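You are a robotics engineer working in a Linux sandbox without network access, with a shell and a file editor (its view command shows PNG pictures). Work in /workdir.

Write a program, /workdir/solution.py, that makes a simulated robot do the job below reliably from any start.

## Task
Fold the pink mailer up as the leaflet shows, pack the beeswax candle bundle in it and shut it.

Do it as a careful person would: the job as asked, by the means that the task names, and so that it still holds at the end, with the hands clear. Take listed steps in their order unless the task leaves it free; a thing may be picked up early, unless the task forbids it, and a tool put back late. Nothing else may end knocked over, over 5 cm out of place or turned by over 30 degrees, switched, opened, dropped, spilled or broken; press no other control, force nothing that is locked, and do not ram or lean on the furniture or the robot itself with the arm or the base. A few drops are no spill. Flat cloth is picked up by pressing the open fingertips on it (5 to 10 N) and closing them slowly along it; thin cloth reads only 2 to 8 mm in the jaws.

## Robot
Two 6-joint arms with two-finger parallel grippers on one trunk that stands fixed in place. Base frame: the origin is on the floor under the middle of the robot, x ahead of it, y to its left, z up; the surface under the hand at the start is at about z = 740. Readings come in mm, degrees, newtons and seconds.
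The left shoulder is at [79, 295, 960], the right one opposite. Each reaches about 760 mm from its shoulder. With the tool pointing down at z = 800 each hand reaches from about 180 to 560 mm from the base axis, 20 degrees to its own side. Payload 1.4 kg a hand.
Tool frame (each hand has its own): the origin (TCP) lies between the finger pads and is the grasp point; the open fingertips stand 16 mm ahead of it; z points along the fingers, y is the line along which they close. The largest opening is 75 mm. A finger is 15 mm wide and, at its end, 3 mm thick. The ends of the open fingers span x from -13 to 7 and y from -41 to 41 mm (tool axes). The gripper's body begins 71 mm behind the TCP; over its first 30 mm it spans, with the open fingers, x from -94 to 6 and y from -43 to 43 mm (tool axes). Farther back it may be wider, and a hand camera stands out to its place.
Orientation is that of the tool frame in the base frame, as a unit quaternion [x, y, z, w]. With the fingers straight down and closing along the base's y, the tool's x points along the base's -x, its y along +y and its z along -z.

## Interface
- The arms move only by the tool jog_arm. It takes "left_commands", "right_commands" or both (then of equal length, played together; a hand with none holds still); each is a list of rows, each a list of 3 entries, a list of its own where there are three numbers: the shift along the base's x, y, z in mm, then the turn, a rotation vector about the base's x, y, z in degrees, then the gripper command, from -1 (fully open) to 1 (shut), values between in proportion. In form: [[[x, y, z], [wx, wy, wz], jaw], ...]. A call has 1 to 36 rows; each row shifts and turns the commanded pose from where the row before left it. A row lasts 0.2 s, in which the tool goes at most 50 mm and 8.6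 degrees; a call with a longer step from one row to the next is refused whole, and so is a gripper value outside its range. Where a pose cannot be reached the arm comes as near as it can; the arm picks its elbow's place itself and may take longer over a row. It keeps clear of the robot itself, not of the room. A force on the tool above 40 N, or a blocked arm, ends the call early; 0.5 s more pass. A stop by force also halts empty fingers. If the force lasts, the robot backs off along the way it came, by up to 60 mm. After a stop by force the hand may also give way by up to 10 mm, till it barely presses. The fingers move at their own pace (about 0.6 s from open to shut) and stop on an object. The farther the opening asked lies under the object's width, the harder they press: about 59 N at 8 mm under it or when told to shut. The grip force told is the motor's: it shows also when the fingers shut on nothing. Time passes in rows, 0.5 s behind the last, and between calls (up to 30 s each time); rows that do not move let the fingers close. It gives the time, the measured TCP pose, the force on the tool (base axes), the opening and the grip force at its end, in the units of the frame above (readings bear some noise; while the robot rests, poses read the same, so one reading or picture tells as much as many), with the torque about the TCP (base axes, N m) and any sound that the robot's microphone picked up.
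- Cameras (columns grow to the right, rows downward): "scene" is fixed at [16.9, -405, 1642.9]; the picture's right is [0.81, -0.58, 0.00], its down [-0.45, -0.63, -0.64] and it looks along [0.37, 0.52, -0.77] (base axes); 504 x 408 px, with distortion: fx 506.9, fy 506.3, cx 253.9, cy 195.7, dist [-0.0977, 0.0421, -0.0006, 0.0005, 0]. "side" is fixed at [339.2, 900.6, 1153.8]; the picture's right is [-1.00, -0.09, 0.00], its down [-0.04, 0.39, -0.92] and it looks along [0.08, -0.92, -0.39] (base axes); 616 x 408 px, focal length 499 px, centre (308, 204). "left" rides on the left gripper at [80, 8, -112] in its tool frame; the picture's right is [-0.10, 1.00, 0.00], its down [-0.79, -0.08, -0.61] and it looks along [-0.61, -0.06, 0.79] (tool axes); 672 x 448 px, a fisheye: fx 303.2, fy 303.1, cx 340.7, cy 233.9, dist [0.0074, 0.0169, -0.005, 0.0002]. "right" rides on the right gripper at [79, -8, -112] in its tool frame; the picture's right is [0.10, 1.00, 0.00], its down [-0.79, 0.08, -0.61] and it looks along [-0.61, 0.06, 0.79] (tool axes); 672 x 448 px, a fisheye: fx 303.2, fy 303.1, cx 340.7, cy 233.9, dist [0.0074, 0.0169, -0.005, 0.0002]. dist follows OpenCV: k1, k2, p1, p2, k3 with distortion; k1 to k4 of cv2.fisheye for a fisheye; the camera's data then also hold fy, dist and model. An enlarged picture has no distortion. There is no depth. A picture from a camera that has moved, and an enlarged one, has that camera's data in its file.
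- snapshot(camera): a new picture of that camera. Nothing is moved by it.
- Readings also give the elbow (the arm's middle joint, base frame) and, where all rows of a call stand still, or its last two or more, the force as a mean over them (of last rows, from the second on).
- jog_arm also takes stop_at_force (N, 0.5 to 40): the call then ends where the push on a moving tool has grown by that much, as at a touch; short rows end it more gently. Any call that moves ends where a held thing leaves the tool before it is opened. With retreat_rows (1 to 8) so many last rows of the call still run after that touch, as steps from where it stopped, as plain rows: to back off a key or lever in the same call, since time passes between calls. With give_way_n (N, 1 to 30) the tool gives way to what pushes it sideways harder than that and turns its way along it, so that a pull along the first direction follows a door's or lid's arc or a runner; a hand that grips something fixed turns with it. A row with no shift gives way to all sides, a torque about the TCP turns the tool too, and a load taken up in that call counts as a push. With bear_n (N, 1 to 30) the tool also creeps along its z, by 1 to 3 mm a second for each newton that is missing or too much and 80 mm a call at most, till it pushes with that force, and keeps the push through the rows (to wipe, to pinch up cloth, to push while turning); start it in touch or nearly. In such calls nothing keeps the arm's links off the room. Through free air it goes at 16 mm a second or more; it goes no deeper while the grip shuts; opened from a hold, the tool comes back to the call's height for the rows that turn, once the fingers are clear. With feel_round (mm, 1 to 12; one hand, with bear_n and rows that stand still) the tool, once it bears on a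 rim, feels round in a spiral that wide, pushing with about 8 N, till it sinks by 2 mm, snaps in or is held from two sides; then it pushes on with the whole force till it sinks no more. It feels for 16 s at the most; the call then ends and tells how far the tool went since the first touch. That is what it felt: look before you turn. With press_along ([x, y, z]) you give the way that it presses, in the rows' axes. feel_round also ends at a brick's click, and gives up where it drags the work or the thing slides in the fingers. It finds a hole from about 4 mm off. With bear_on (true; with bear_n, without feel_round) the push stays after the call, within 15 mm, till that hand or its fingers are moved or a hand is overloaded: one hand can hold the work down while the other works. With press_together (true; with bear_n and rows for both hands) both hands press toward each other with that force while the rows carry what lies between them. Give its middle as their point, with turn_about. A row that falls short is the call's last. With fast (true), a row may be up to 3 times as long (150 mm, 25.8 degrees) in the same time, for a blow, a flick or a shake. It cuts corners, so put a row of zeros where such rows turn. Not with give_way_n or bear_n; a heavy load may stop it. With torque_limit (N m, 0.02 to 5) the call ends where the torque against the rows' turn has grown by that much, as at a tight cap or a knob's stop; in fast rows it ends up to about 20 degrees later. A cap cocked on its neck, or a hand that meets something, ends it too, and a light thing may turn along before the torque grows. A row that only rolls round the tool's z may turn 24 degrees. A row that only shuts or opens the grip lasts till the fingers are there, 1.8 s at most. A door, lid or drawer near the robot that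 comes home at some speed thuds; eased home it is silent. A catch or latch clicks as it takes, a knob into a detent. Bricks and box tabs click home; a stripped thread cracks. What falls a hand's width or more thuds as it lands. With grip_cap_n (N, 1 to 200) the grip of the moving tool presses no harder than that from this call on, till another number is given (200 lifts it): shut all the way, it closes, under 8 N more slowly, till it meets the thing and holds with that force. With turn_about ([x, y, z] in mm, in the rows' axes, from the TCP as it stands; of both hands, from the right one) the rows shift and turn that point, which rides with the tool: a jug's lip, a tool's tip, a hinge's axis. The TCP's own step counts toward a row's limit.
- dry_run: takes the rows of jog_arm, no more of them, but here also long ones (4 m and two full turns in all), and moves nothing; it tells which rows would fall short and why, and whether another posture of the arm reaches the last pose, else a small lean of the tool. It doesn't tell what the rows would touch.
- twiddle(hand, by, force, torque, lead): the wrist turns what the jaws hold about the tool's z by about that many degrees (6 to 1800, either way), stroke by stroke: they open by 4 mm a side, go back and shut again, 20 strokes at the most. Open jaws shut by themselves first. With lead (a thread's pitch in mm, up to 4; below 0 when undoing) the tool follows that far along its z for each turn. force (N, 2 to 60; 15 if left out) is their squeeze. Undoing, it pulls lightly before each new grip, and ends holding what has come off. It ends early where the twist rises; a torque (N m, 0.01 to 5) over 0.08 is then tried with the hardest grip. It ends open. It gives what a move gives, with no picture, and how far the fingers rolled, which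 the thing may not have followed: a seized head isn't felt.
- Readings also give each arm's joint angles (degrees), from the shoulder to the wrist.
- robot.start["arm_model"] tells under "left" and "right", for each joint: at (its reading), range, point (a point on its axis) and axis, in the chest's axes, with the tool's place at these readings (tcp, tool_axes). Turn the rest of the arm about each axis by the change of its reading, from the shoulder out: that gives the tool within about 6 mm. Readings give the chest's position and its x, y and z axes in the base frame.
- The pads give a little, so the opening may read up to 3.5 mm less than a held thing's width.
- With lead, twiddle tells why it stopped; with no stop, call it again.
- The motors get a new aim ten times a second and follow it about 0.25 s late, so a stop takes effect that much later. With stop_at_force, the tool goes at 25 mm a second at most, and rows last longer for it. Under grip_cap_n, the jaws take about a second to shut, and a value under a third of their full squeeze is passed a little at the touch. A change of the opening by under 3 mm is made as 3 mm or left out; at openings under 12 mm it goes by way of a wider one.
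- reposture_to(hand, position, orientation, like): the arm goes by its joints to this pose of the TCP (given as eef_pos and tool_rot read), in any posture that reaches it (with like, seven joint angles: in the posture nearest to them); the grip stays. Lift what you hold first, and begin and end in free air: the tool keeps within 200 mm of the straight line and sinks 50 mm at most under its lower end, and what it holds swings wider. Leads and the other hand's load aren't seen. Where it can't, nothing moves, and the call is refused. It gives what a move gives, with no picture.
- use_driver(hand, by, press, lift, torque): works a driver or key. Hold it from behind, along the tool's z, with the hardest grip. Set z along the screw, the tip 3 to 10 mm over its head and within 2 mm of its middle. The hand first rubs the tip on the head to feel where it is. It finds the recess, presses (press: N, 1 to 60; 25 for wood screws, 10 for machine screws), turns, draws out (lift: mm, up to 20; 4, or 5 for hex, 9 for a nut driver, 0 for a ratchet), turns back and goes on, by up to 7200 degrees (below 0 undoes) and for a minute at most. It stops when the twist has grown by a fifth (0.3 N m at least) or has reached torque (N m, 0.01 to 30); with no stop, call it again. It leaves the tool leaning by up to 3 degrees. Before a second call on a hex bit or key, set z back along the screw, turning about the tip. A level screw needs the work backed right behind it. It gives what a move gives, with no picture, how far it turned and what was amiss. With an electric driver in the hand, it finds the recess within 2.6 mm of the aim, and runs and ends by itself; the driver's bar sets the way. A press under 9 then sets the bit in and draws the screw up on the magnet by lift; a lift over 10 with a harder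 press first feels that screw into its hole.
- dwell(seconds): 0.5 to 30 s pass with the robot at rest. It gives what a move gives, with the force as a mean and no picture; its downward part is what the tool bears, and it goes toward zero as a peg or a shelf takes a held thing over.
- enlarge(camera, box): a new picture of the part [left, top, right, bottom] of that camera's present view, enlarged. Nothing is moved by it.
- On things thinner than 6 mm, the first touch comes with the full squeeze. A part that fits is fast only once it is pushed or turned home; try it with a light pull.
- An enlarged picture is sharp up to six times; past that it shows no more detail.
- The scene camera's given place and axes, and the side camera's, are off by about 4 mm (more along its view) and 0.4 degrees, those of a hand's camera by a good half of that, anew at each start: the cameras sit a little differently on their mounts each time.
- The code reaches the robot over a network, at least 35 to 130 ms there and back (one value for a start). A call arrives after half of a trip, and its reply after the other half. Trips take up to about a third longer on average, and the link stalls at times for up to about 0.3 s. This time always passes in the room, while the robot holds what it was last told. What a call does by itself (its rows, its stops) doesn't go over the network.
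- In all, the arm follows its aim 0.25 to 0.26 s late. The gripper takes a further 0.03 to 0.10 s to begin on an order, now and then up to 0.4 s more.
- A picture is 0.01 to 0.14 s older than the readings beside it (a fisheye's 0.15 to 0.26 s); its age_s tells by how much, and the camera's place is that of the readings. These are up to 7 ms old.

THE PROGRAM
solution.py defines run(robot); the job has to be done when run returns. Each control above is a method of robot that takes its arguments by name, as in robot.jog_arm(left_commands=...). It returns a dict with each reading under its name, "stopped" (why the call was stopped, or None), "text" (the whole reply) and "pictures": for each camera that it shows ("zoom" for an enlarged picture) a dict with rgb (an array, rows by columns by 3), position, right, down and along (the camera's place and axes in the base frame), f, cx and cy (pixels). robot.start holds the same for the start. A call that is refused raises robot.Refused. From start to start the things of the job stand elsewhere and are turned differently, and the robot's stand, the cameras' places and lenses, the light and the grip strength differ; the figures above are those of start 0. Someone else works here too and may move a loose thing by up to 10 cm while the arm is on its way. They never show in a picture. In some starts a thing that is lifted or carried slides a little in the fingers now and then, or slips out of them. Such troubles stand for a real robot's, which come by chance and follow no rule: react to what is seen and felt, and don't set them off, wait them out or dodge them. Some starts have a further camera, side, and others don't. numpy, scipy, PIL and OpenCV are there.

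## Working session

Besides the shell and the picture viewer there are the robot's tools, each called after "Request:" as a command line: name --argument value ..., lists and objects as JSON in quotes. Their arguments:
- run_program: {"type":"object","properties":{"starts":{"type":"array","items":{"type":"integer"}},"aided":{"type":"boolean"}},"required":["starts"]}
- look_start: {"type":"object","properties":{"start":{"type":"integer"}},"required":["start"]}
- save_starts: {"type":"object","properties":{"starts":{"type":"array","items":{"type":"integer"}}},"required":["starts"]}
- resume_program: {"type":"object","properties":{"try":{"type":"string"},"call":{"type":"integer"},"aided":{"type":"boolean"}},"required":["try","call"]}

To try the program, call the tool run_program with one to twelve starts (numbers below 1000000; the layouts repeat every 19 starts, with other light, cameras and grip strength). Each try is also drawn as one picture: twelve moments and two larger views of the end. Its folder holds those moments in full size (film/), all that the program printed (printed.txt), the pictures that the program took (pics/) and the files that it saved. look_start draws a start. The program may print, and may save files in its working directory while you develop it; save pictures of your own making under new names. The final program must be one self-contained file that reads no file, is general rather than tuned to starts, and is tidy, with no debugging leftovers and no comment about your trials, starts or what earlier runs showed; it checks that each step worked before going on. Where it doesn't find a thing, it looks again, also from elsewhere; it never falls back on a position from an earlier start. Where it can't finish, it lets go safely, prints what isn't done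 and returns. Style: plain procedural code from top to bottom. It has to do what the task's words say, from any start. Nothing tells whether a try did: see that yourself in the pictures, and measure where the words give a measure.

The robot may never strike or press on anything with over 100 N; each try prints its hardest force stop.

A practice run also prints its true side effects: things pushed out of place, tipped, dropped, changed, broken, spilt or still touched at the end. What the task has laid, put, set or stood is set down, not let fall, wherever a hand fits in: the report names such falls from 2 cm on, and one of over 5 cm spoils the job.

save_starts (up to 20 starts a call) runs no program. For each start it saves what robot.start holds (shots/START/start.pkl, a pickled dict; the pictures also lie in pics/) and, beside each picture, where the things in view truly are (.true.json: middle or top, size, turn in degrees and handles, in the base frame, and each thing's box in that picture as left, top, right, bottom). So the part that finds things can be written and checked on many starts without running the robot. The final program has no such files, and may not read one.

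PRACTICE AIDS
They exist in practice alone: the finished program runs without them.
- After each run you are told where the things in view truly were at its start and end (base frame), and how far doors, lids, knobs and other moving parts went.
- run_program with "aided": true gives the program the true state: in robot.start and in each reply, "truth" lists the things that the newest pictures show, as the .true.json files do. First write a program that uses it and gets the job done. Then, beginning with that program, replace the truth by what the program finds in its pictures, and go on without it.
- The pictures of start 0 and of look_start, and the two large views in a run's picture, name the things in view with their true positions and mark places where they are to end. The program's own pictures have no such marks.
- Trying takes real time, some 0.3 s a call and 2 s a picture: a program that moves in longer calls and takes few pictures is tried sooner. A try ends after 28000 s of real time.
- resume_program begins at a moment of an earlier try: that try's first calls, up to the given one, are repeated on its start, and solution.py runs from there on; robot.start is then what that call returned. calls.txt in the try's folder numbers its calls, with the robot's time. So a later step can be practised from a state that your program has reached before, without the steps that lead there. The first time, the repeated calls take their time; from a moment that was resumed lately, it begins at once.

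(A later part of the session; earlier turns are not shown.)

```bash
cd /workdir; ls; wc -l src/*.py; cat mk.sh; cat dev/s1.py
```

```text
dev
geo.py
m.png
m2.png
mk.sh
mockall.sh
mont.py
ov.py
ov0.png
ov10.png
pics
rect.py
rect_raw.png
rect_uv.npy
runs
shots
solution.py
src
src_090
src_091
src_092
src_093
src_095
src_096
src_old
start0
  214 src/a_model.py
  290 src/b_arm.py
  342 src/c_vision.py
  876 src/d_steps.py
  199 src/e_job.py
 1921 total
#!/bin/bash
# mk.sh file [checkpoint.pkl] : builds dev solution.py from src/*.py + harness + dev/file
cd /workdir; (cat src/[a-y]_*.py dev/harness.py; echo "RESUME='$( [ -n "$2" ] && base64 -w0 $2)'"; cat dev/$1) > solution.py
[ -n "$2" ] && python3 -c "import pickle;print('resume at call',pickle.load(open('$2','rb'))[:2])"
[ -z "$NOMOCK" ] && python3 dev/mock.py ${ST:-6}
def ears1():
    for wall in ("back", "front"):
        fold_to(named(-1, wall + " ear"), 72, fold_ear, -1, wall);square_up(-1, wall, 76)
def side1(): lock_side(1)
def side2(): lock_side(-1)
def cal2(): calibrate()
def run(robot): stages(robot,find_mailer,calibrate,clear_bundle,bring_blank,cal2,raise_front,raise_back,turn_mailer,ears1,fold_ears,side1,side2,fold_lid_flaps,pack_bundle,close_mailer)
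```

```bash
cd /workdir; cat dev/harness.py
```

```text
# ======== dev harness
import pickle,base64
np.set_printoptions(precision=1,suppress=True,linewidth=200)
TRUE={'front wall':'front','back wall':'back','lid':'lid','tuck flap':'tuck'}
for _s in('left','right'):
    for _a,_b in(('front ear','front ear'),('back ear','back ear'),('lid wing','wing'),('outer wall','outer'),('wall top','top'),('inner wall','inner')): TRUE[_s+' '+_a]=_s+' '+_b
def MOCK(): return getattr(S['robot'],'mock',0) is True
def note_truth(r):
    T=S.setdefault('true',{})
    for t in r.get('truth') or []:
        n=t['name']
        if n=='pink mailer': T['box']=(*t['centre'],t['yaw'],t.get('tilt'))
        elif n=='beeswax candle bundle': T['bundle']=(*t['centre'],t['yaw'])
        elif 'now' in t: T[TRUE[n[12:]]]=t['now'];S.setdefault('seen',{})[TRUE[n[12:]]]=r.get('clock',S['reading']['clock']+.01)
class Counted:
    def __init__(s,r,n): s.r=r;s.n=n
    def __getattr__(s,k):
        f=getattr(s.r,k)
        if not callable(f) or k=='Refused': return f
        def g(**a):
            s.n+=1;r=f(**a);note_truth(r)
            if r.get('clock',0)>2100 and not MOCK(): raise TimeoutError
            if k in('jog_arm','dwell'):
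                ex=[l for l in r['text'].split('\n') if l and not any(l.startswith(k) for k in('clock','left_','right_','chest','left joints allow','right joints allow','stops so far'))]
                if ex: print('  !!',r['clock'],ex,*([r[h+'_ft_force'] for h in ARM] if r['stopped'] else []))
            return r
        return g
def short(k): return 'lid' if k=='lid' else ''.join(w[0] for w in k.split())+('' if ' ' in k else k[1])
def show(tag='',shot=None,only=None):
    if MOCK(): return
    if shot: S['robot'].snapshot(camera=shot)
    T=S.get('true',{});now=max(S.get('seen',{0:0}).values())
    o=' '.join(f"{short(k)}={v:.0f}{'' if S['seen'][k]==now else '?'}"+(f'/{angle(k):.0f}' if abs(v-angle(k))>3 else '') for k,v in T.items() if k in PANELS and max(abs(v),abs(angle(k)))>2.5 and (any(x in k for x in only) if only else abs(v-90)>7 or abs(v-angle(k))>3 or 'wing' in k or k in('lid','tuck')))
    if 'box' in T and not only: o+=f" | box {to_box(np.array(T['box'][:3])).round()} {wrap(T['box'][3]-value('place')[2]):.0f}"+(f" tilt {T['box'][4]}" if T['box'][4] else '')
    print(f"[{S['reading']['clock']:.0f}] {tag}: {o}".replace('. ',' ').replace('.]',']'))
def err(h):
    if MOCK(): return ''
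    m=measured(h);a=aimed(h);A=box_frame()[0]
    return f"e{(m[0]-a['tip'])@A} r{turn_of(m[1]@a['tool'].T)@A} F{np.round(np.array(S['reading'][h+'_ft_force'])@A)} w{opening(h):.1f} g{S['reading'][h+'_finger_force']:.0f}".replace('. ',' ').replace('.]',']').replace('  ',' ')
def ignore(*k): S['ignore']=k
def tru(k): return S.get('true',{}).get(k,0)
_see=see
CHEAT=False
SAB=()
SAB1=(3,12)
def SABOTAGE(): return S.get('sab') and not MOCK()
SIDE=("front","back","outer","top","inner")
_print=print
def print(*a,**k):
    if MOCK(): return _print(*a,**k)
    with open("log.txt","a") as f: _print(*a,**k,file=f)
def see(pic,*a,**k):
    pickle.dump((ARM,BELIEF,{k:v for k,v in pic.items() if k not in('pink','tint','clear')},S.get('true'),a),open(f"see_{S.get('nsee',0)+1:03d}.pkl",'wb'))
    if CHEAT:
        for k in PANELS:
            if k in S.get('true',{}):
                i=BELIEF['slot'][k];value(k)[:]=S['true'][k];BELIEF['cov'][i,:]=0;BELIEF['cov'][:,i]=0;BELIEF['cov'][i,i]=1
    S['fits']=[];ok=_see(pic,*a,**k);S['nsee']=S.get('nsee',0)+1
    if not ok: print('SEE FAILED',S['nsee'],pic['name'],S['fits'])
    elif not MOCK():
        T=S['true'];now=max(S['seen'].values());bad=[f'{short(k)} {T[k]:.0f}/{angle(k):.0f}({doubt(k)[0]:.0f})' for k in FOLDS if k in T and S['seen'][k]==now and abs(T[k]-angle(k))>(10 if k[-3:] in('ear','top','ner') else 6)]
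        e=to_box(np.array(T['box'][:3]))[:2].round()
        if S['votes'][2] or np.linalg.norm(e)>12: bad+=[f"level {S['votes'][2]} {e} {S['fits']}"]
        if bad: print('  see',S['nsee'],pic['name'][0],*bad)
    return ok
def photo(name,point=None,size=70,cam='side'):
    if MOCK(): return
    c=S['cams'][cam]
    x,y=project(c,camera_of(dict(c,name=cam)),from_box(point if point is not None else (0,0,60)));Hh,Ww=c['shape']
    x=min(max(x,size),Ww-size);y=min(max(y,size),Hh-size)
    im=S['robot'].enlarge(camera=cam,box=[int(x-size),int(y-size),int(x+size),int(y+size)])['pictures']['zoom']['rgb']
    cv2.imwrite(f'ph_{name}.png',(255*(im[...,::-1]/255.)**.7).astype('u1'))
def load_belief(B,T):
    if 'locked' in B: return BELIEF.update(B)
    start_belief();new=np.concatenate([np.arange(999)[BELIEF['slot'][k]] for k in B['slot']]);BELIEF['mean'][new]=B['mean'];BELIEF['cov'][np.ix_(new,new)]=B['cov']
    for s in('left','right'):
        if T.get(s+' top',0)>81 and T.get(s+' outer',0)>87 and 88<T.get(s+' inner',0)<99: locked(1 if s=='right' else -1)
def stages(robot,*steps):
    ck=pickle.loads(base64.b64decode(RESUME)) if RESUME else None
    robot=Counted(robot,ck[0] if ck else 0);names=[f.__name__ for f in steps]
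    if ck:
        ARM.update(ck[2]);load_belief(ck[3],ck[4]['true']);S.update(ck[4]);S['robot']=robot
        for h in ARM: ARM[h].setdefault('strain',np.zeros(6));ARM[h].setdefault('checks',0)
        S.setdefault('hold',None);S.setdefault('clicks',0);S.setdefault('inside',False);S.setdefault('shut',False)
        if MOCK(): robot.r.P={h:ARM[h]['command'] for h in ARM};robot.r.r=dict(S['reading'],truth=[])
        steps=steps[names.index(ck[1])+1:]
    else:
        S.update(robot=robot,reading=robot.start,hold=None,inside=False,shut=False);note_truth(robot.start);S['sab']=layout() in SAB;S['sab1']=layout() in SAB1;start_belief();start_arms()
        S['cams']={k:dict({a:b for a,b in v.items() if a!='rgb'},shape=v['rgb'].shape[:2]) for k,v in robot.start['pictures'].items()}
    for f in steps:
        S['stage']=f.__name__;S['ignore']=()
        try: f() if MOCK() else stage(f)
        except (Trouble,TimeoutError) as e:
            if MOCK(): raise
            print('TROUBLE',e);_print(S['stage'],'TROUBLE',str(e)[:80]);show('end');return
        show('end')
        if not MOCK():
            st={k:({a:b for a,b in v.items() if a!='pictures'} if k=='reading' else v) for k,v in S.items() if k!='robot'}
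            pickle.dump((robot.n,f.__name__,ARM,BELIEF,st),open(f'ck_{f.__name__}.pkl','wb'));print(f'== {f.__name__} call {robot.n}')

EDGE={14:303,13:250,16:250}
def layout():
    L=[(445,175),(233,217),(309,56),(312,102),(276,292),(352,92),(323,268),(303,-69),(385,165),(312,97),(328,188),(322,77),(264,147),(398,123),(479,18),(269,149),(386,48),(321,130),(388,251)]
    return int(np.argmin(np.linalg.norm(np.array(L)-S['true']['box'][:2],axis=1)))
```

```bash
cd /workdir; cp -r src src_098; NOMOCK=1 ./mk.sh s1.py; cat src/e_job.py
```

```text
# ---------------------------------------------------------------- the job

def release():
    """Both hands let go of what they touch and park, the one that holds the mailer down last."""
    for hand in sorted(ARM, key=lambda name: ARM[name]["push"].any()):
        for _ in range(3):
            try:
                if not is_parked(hand):
                    ARM[hand]["gap"] = min(opening(hand) + 25, 75) if opening(hand) > 0.8 else 0
                    move({hand: [raised(hand, 0)]}, rest=3, grip_cap_n=200)
                    let_go(hand)
                break
            except Trouble as trouble:
                print(f"letting go: {trouble}")
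    S["hold"] = None


def recover(*guesses):
    """After a failed deed both hands let go and look; each guess is a state in which some folds may be."""
    release()
    shaken(8, 2)
    for hand in ARM:
        try:
            view_from(hand, {}, *guesses)
        except Trouble as trouble:
            print(trouble)
            shaken(30, 6)
    release()


def ensure(what, done, deed, *args, guesses=()):
    """Repeats a deed, each time from how things are then seen to be, till it is done."""
    tries = mishaps = 0
    while not done(tries):
        tries += 1
        if tries > 9 or mishaps > 2:
            raise Trouble(what + " did not work")
        try:
            deed(*args)
        except Trouble as trouble:
            print(f"{what}: {trouble}")
            show('trouble')  #D
            mishaps += 1
            recover(*guesses)


def fold_to(name, least, deed, *args):
    """Repeats a deed till a fold stands at that angle or, after several tries, at a little less."""
    ensure("folding the " + name, lambda tries: angle(name) >= least - max(tries - 1, 0), deed, *args,
           guesses=[{name: degrees} for degrees in (5, 30, 55, 82)])


def square_up(side, wall, least):
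    """Pushes a wall upright unless it is seen at that angle; what two pushes do not mend, more will not."""
    ensure("squaring the " + wall, lambda tries: angle(wall) >= least - 4 * tries, square_wall, side, wall)


def stage(step):
    """Does a step of the job, beginning it anew from how things are should it fail."""
    for _ in range(2):
        try:
            return step()
        except Trouble as trouble:
            print(trouble)
            recover()
    return step()


def find_mailer():
    """Finds the blank and the table's near edge, which sets the two places where the mailer is worked on."""
    move({hand: [parked(hand)] for hand in ARM}, rest=2)
    settled("place", (350, 120, 0), (300, 300, 100))
    scene = take_picture("scene")
    found = see(scene, shifts=[0])
    for hand, y, heading in (("left", 300, -30), ("right", -200, 30), ("left", 120, -30), ("left", 200, 20)):
        if not found:
            move({hand: [pose((300, y, 930), yawed(heading) @ DOWN, 75)]}, rest=2)
            found = see(take_picture(hand), shifts=[0])
            park()
    points, _, table = top_view(scene, 0)
    if not (found and table.any()):
        raise Trouble("the flat mailer is not seen on the table")
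    edge = points[table][:, 0].min()
    S.update(across=(max(edge + 25, 310), 100, -1), facing=(max(edge + 75, 376), 0, -90))
    print(edge, EDGE.get(layout()))  #D


def calibrate():
    """Each hand views the blank from several sides, which tells the errors of its camera and joints."""
    for hand in ARM:
        k = sign(hand)
        for shift, roll, lean in (((-10, 30, 130), -25, (-10, 0)), ((0, 60, 100), -95, (0, 25)),
                                  ((-20, 0, 110), -55, (-15, -10)), ((0, 80, 140), 5, (-10, 20))):
            x, y, z = box_frame()[1] + np.array(shift) * [1, k, 1]
            tool = turned(cross(UP, (lean[0], k * lean[1], 0))) @ yawed(k * roll) @ DOWN
            views = [pose((np.clip(x, 330, 390), k * (max(k * y, -40) + nearer), z), tool, 75) for nearer in (0, 40, 80, 120)]
            for view in [view for view in views if within_reach(hand, [view])][:1]:
                move({hand: [view]}, rest=2, free=True)
                picture = take_picture(hand)
                see_fingertips(picture)
                follow(picture)
        move({hand: [parked(hand)]})


def clear_bundle():
    """Lays the bundle aside, out of the way of the blank."""
    S["aside"] = np.array([S["facing"][0] + 14, -350])
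    ensure("laying the bundle aside", lambda _: "laid aside" in S, set_aside)
    park()


def lies_at(station, tries=0):
    """Whether the mailer lies at a place; after several tries to bring it there, a little less will do."""
    off, slack = value("place") - station, max(tries - 1, 0)
    return np.linalg.norm(off[:2]) < 22 + 3 * slack and abs(wrap(off[2])) < 8 + slack


def fetch_blank():
    """Slides the blank on by a raised flap or, where none is in reach, draws it nearer."""
    park()
    choice = choose_handle(S["across"])
    if not choice:
        handle, spot = ((0, -54, 0), (300, 80, TABLE)) if value("place")[2] > -72 else ((85, 167, 0), (375, 60, TABLE))
        shift = spot - from_box(handle)
        shift *= min(1, 75 / np.linalg.norm(shift))
        hand = drag_blank(shift)
        expect("place", value("place") + [*0.9 * shift[:2], 0], [10, 10, 4])
        look(hand)
        return
    hand, flap = choice
    ignore(flap['name'])  #D
    fold_to(flap["name"], 28, pinch_up, hand, flap)
    carry(hand, flap, S["across"])
    if flap["name"] != "front":
        ensure("flattening the " + flap["name"], lambda _: angle(flap["name"]) < 28, flatten, hand, flap)


def bring_blank():
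    ensure("fetching the blank", lambda tries: lies_at(S["across"], tries - 2), fetch_blank)
    park()


def raise_front():
    ignore('front')  #D
    fold_to("front", 83, fold_front)


def raise_back():
    ignore('tuck')  #D
    fold_to("back", 74, swing_back)


def turn_mailer():
    ignore('front')  #D
    move({"left": [at(1, (10, 130, 235), 0, (-5, 15)), at(1, (10, 20, 232), 0, (-5, 10))]})
    ensure("turning the mailer", lambda tries: lies_at(S["facing"], tries), carry, "left", flap_at("front", 25, 0), S["facing"])


def fold_ears():
    ignore('back ear', 'front ear')  #D
    for side in (-1, 1):
        for wall in ("back", "front"):
            fold_to(named(side, wall + " ear"), 72, fold_ear, side, wall)
            square_up(side, wall, 76)


def close_side(side):
    """Rolls a side wall over its ears and presses it home."""
    ignore('outer', 'top', 'inner')  #D
    if angle(named(side, "top")) + angle(named(side, "inner")) < 85:
        for wall in ("front", "back"):
            square_up(side, wall, 85)
        fold_to(named(side, "outer"), 24, lift_side, side)
    roll_side(side)
    click_side(side)


def lock_side(side):
    BELIEF["locked"] -= set(side_folds(side, 0, 0, 0))
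    ensure(f"locking the {worker(side)} wall", lambda _: S["clicks"] >= 2, close_side, side, guesses=side_states(side))
    locked(side)
    S["clicks"] = 0


def fold_lid_flaps():
    for side in (-1, 1):
        fold_to(named(side, "wing"), 82, fold_wing, side)
    fold_to("tuck", 36, fold_tuck)


def pack_bundle():
    """The bundle has to leave room for the wings at its ends; one that lies at a wall cannot be gripped anew."""
    ensure("packing the bundle", lambda tries: S["inside"] and (abs(S["inside"][0]) < 6 + tries or abs(S["inside"][1]) > 21), pack)


def close_mailer():
    ignore('lid', 'tuck')  #D
    ensure("shutting the lid", lambda _: S["shut"], shut_lid, guesses=lid_states())
    go_home("right", [raised("right", 20)])
```

Request:
run_program --starts '[20,21,22,25,26,27,31,38,43,49,53,51]' --aided true

```text
start 20: the program ran to its end; ended at 1223 s after 704 calls; force stops 1, the hardest at 40 N; side effects: none; picture: runs/098_start20/film.png
truly, at the start (base frame, mm): pink mailer middle [233.0, 217.0, 741.0], turned -117.0 degrees; beeswax candle bundle middle [247.0, -105.0, 757.0], turned -52.0 degrees; pink mailer inside top [236.0, 215.0, 743.0], turned -117.0 degrees; pink mailer right back ear middle [249.0, 78.0, 741.0], turned to 0.0 degrees (shut 90.0, open 0.0); pink mailer right lid wing middle [327.0, 53.0, 741.0], turned to 0.0 degrees (shut 90.0, open 0.0); pink mailer right wall top middle [164.0, 83.0, 741.0], turned to 0.0 degrees (shut 90.0, open 0.0); pink mailer right outer wall middle [177.0, 109.0, 741.0], turned to -0.0 degrees (shut 90.0, open 0.0); pink mailer right inner wall middle [151.0, 58.0, 741.0], turned to 0.0 degrees (shut 90.0, open 0.0); pink mailer back wall middle [304.0, 181.0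, 741.0], turned to -0.0 degrees (shut 90.0, open 0.0); pink mailer lid middle [373.0, 145.0, 741.0], turned to -0.0 degrees (shut 90.0, open 0.0); pink mailer left wall top middle [302.0, 351.0, 741.0], turned to 0.0 degrees (shut 90.0, open 0.0); pink mailer left inner wall middle [315.0, 376.0, 741.0], turned to 0.0 degrees (shut 90.0, open 0.0); pink mailer left outer wall middle [288.0, 325.0, 741.0], turned to -0.0 degrees (shut 90.0, open 0.0); pink mailer tuck flap middle [439.0, 111.0, 741.0], turned to -0.0 degrees (shut 90.0, open 0.0); pink mailer left back ear middle [355.0, 284.0, 741.0], turned to 0.0 degrees (shut 90.0, open 0.0); pink mailer left front ear middle [216.0, 356.0, 741.0], turned to -0.0 degrees (shut 90.0, open 0.0)
truly, at the end (base frame, mm): pink mailer middle [374.0, 0.0, 741.0], turned -88.0 degrees; beeswax candle bundle middle [384.0, -1.0, 760.0], turned 88.0 degrees; pink mailer inside top [378.0, 0.0, 743.0], turned -88.0 degrees; pink mailer right wall top middle [377.0, -92.0, 793.0], turned to 83.4 degrees (shut 90.0, open 0.0); pink mailer right front ear middle [347.0, -93.0, 766.0], turned to 89.5 degrees (shut 90.0, open 0.0); pink mailer right outer wall middle [378.0, -96.0, 767.0], turned to 89.5 degrees (shut 90.0, open 0.0); pink mailer right inner wall middle [377.0, -89.0, 768.0], turned to 95.8 degrees (shut 90.0, open 0.0); pink mailer right lid wing middle [377.0, -84.0, 772.0], turned to 90.3 degrees (shut 90.0, open 0.0); pink mailer right back ear middle [407.0, -91.0, 765.0], turned to 89.5 degrees (shut 90.0, open 0.0); pink mailer left wall top middle [371.0, 93.0, 793.0], turned to 85.0 degrees (shut 90.0, open 0.0); pink mailer left front ear middle [340.0, 92.0, 766.0], turned to 89.5 degrees (shut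 90.0, open 0.0); pink mailer left outer wall middle [371.0, 96.0, 767.0], turned to 89.5 degrees (shut 90.0, open 0.0); pink mailer left inner wall middle [371.0, 89.0, 768.0], turned to 94.1 degrees (shut 90.0, open 0.0); pink mailer left lid wing middle [372.0, 85.0, 772.0], turned to 88.8 degrees (shut 90.0, open 0.0); pink mailer left back ear middle [401.0, 94.0, 765.0], turned to 89.5 degrees (shut 90.0, open 0.0); pink mailer lid middle [375.0, 0.0, 790.0], turned to 91.2 degrees (shut 90.0, open 0.0)
truly, parts that move: pink mailer right back ear turns from 90 (shut) to 0 (open) degrees: 0 at the start, -7.7 to 144.3 on the way, 89.5 at the end; pink mailer right lid wing turns from 90 (shut) to 0 (open) degrees: 0 at the start, -0.1 to 153.2 on the way, 90.3 at the end; pink mailer right wall top turns from 90 (shut) to 0 (open) degrees: 0 at the start, -0.1 to 90.6 on the way, 83.4 at the end; pink mailer right outer wall turns from 90 (shut) to 0 (open) degrees: -0 at the start, -0 to 90.5 on the way, 89.5 at the end; pink mailer right inner wall turns from 90 (shut) to 0 (open) degrees: 0 at the start, -0.1 to 111.5 on the way, 95.8 at the end; pink mailer back wall turns from 90 (shut) to 0 (open) degrees: -0 at the start, -0.1 to 139.8 on the way, 91.3 at the end; pink mailer lid turns from 90 (shut) to 0 (open) degrees: -0 at the start, -40.1 to 91.3 on the way, 91.2 at the end; pink mailer left wall top turns from 90 (shut) to 0 (open) degrees: 0 at the start, 0 to 107.4 on the way, 85 at the end

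start 21: the program ran to its end; ended at 1122 s after 659 calls; force stops 0; side effects: none; picture: runs/098_start21/film.png
truly, at the start (base frame, mm): pink mailer middle [309.0, 56.0, 741.0], turned -139.0 degrees; beeswax candle bundle middle [300.0, -224.0, 757.0], turned 7.0 degrees; pink mailer inside top [311.0, 53.0, 743.0], turned -139.0 degrees; pink mailer front wall middle [257.0, 116.0, 741.0], turned to 0.0 degrees (shut 90.0, open 0.0); pink mailer left outer wall middle [400.0, 136.0, 741.0], turned to -0.0 degrees (shut 90.0, open 0.0); pink mailer back wall middle [361.0, -4.0, 741.0], turned to -0.0 degrees (shut 90.0, open 0.0); pink mailer left front ear middle [345.0, 191.0, 741.0], turned to -0.0 degrees (shut 90.0, open 0.0); pink mailer left wall top middle [422.0, 155.0, 741.0], turned to 0.0 degrees (shut 90.0, open 0.0); pink mailer right lid wing middle [335.0, -131.0, 741.0], turned to 0.0 degrees (shut 90.0, open 0.0); pink mailer left back ear middle [447.0, 73.0, 741.0], turned to 0.0 degrees (shut 90.0, open 0.0); pink mailer right back ear middle [272.0, -79.0, 741.0], turned to 0.0 degrees (shut 90.0, open 0.0); pink mailer right outer wall middle [217.0, -24.0, 741.0], turned to -0.0 degrees (shut 90.0, open 0.0); pink mailer left inner wall middle [444.0, 173.0, 741.0], turned to 0.0 degrees (shut 90.0, open 0.0); pink mailer right front ear middle [170.0, 39.0, 741.0], turned to -0.0 degrees (shut 90.0, open 0.0); pink mailer lid middle [412.0, -63.0, 741.0], turned to -0.0 degrees (shut 90.0, open 0.0); pink mailer right wall top middle [195.0, -42.0, 741.0], turned to 0.0 degrees (shut 90.0, open 0.0)
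truly, at the end (base frame, mm): pink mailer middle [382.0, 7.0, 741.0], turned -87.0 degrees; beeswax candle bundle middle [394.0, 12.0, 760.0], turned 90.0 degrees; pink mailer inside top [386.0, 7.0, 743.0], turned -87.0 degrees; pink mailer right wall top middle [387.0, -86.0, 793.0], turned to 84.5 degrees (shut 90.0, open 0.0); pink mailer right front ear middle [356.0, -87.0, 766.0], turned to 89.5 degrees (shut 90.0, open 0.0); pink mailer right outer wall middle [387.0, -89.0, 767.0], turned to 89.5 degrees (shut 90.0, open 0.0); pink mailer right inner wall middle [386.0, -82.0, 768.0], turned to 94.7 degrees (shut 90.0, open 0.0); pink mailer right lid wing middle [386.0, -78.0, 772.0], turned to 88.8 degrees (shut 90.0, open 0.0); pink mailer right back ear middle [417.0, -84.0, 765.0], turned to 89.5 degrees (shut 90.0, open 0.0); pink mailer left wall top middle [377.0, 99.0, 793.0], turned to 85.2 degrees (shut 90.0, open 0.0); pink mailer left front ear middle [347.0, 98.0, 766.0], turned to 89.5 degrees (shut 90.0, open 0.0); pink mailer left outer wall middle [377.0, 103.0, 767.0], turned to 89.5 degrees (shut 90.0, open 0.0); pink mailer left inner wall middle [377.0, 95.0, 768.0], turned to 94.0 degrees (shut 90.0, open 0.0); pink mailer left lid wing middle [378.0, 91.0, 772.0], turned to 88.8 degrees (shut 90.0, open 0.0); pink mailer left back ear middle [407.0, 101.0, 765.0], turned to 89.5 degrees (shut 90.0, open 0.0); pink mailer lid middle [383.0, 7.0, 790.0], turned to 91.5 degrees (shut 90.0, open 0.0)
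truly, parts that move: pink mailer front wall turns from 90 (shut) to 0 (open) degrees: 0 at the start, 0 to 147.6 on the way, 89.4 at the end; pink mailer left outer wall turns from 90 (shut) to 0 (open) degrees: -0 at the start, -0 to 90.5 on the way, 89.5 at the end; pink mailer back wall turns from 90 (shut) to 0 (open) degrees: -0 at the start, -0.1 to 140.2 on the way, 91 at the end; pink mailer left front ear turns from 90 (shut) to 0 (open) degrees: -0 at the start, -27 to 146.7 on the way, 89.5 at the end; pink mailer left wall top turns from 90 (shut) to 0 (open) degrees: 0 at the start, 0 to 106.9 on the way, 85.2 at the end; pink mailer right lid wing turns from 90 (shut) to 0 (open) degrees: 0 at the start, -0.8 to 148.7 on the way, 88.8 at the end; pink mailer left back ear turns from 90 (shut) to 0 (open) degrees: 0 at the start, -8.6 to 145.1 on the way, 89.5 at the end; pink mailer right back ear turns from 90 (shut) to 0 (open) degrees: 0 at the start, -10.8 to 143.9 on the way, 89.5 at the end

start 22: the program ran to its end; ended at 1226 s after 744 calls; force stops 0; side effects: none; picture: runs/098_start22/film.png
truly, at the start (base frame, mm): pink mailer middle [312.0, 102.0, 741.0], turned -91.0 degrees; beeswax candle bundle middle [433.0, -140.0, 757.0], turned 147.0 degrees; pink mailer inside top [316.0, 102.0, 743.0], turned -91.0 degrees; pink mailer left outer wall middle [313.0, 224.0, 741.0], turned to -0.0 degrees (shut 90.0, open 0.0); pink mailer left wall top middle [314.0, 253.0, 741.0], turned to 0.0 degrees (shut 90.0, open 0.0); pink mailer left inner wall middle [314.0, 281.0, 741.0], turned to 0.0 degrees (shut 90.0, open 0.0); pink mailer left back ear middle [391.0, 217.0, 741.0], turned to 0.0 degrees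 (shut 90.0, open 0.0); pink mailer left front ear middle [235.0, 219.0, 741.0], turned to -0.0 degrees (shut 90.0, open 0.0); pink mailer back wall middle [391.0, 101.0, 741.0], turned to -0.0 degrees (shut 90.0, open 0.0); pink mailer left lid wing middle [472.0, 203.0, 741.0], turned to 0.0 degrees (shut 90.0, open 0.0); pink mailer front wall middle [232.0, 103.0, 741.0], turned to 0.0 degrees (shut 90.0, open 0.0); pink mailer lid middle [469.0, 100.0, 741.0], turned to -0.0 degrees (shut 90.0, open 0.0); pink mailer right outer wall middle [310.0, -19.0, 741.0], turned to -0.0 degrees (shut 90.0, open 0.0); pink mailer right back ear middle [388.0, -15.0, 741.0], turned to 0.0 degrees (shut 90.0, open 0.0); pink mailer tuck flap middle [543.0, 99.0, 741.0], turned to -0.0 degrees (shut 90.0, open 0.0); pink mailer right front ear middle [232.0, -13.0, 741.0], turned to -0.0 degrees (shut 90.0, open 0.0)
truly, at the end (base frame, mm): pink mailer middle [385.0, 2.0, 741.0], turned -85.0 degrees; beeswax candle bundle middle [397.0, -2.0, 760.0], turned -88.0 degrees; pink mailer inside top [389.0, 2.0, 743.0], turned -85.0 degrees; pink mailer right wall top middle [393.0, -91.0, 793.0], turned to 83.9 degrees (shut 90.0, open 0.0); pink mailer right front ear middle [363.0, -93.0, 766.0], turned to 89.5 degrees (shut 90.0, open 0.0); pink mailer right outer wall middle [394.0, -94.0, 767.0], turned to 89.5 degrees (shut 90.0, open 0.0); pink mailer right inner wall middle [393.0, -87.0, 768.0], turned to 95.2 degrees (shut 90.0, open 0.0); pink mailer right lid wing middle [393.0, -83.0, 772.0], turned to 88.8 degrees (shut 90.0, open 0.0); pink mailer right back ear middle [423.0, -88.0, 765.0], turned to 89.5 degrees (shut 90.0, open 0.0); pink mailer left wall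 top middle [377.0, 94.0, 793.0], turned to 84.4 degrees (shut 90.0, open 0.0); pink mailer left outer wall middle [376.0, 97.0, 767.0], turned to 89.5 degrees (shut 90.0, open 0.0); pink mailer left front ear middle [346.0, 91.0, 766.0], turned to 89.5 degrees (shut 90.0, open 0.0); pink mailer left inner wall middle [377.0, 90.0, 768.0], turned to 94.8 degrees (shut 90.0, open 0.0); pink mailer left lid wing middle [378.0, 86.0, 772.0], turned to 88.8 degrees (shut 90.0, open 0.0); pink mailer left back ear middle [407.0, 97.0, 765.0], turned to 89.5 degrees (shut 90.0, open 0.0); pink mailer front wall middle [331.0, -3.0, 767.0], turned to 89.4 degrees (shut 90.0, open 0.0)
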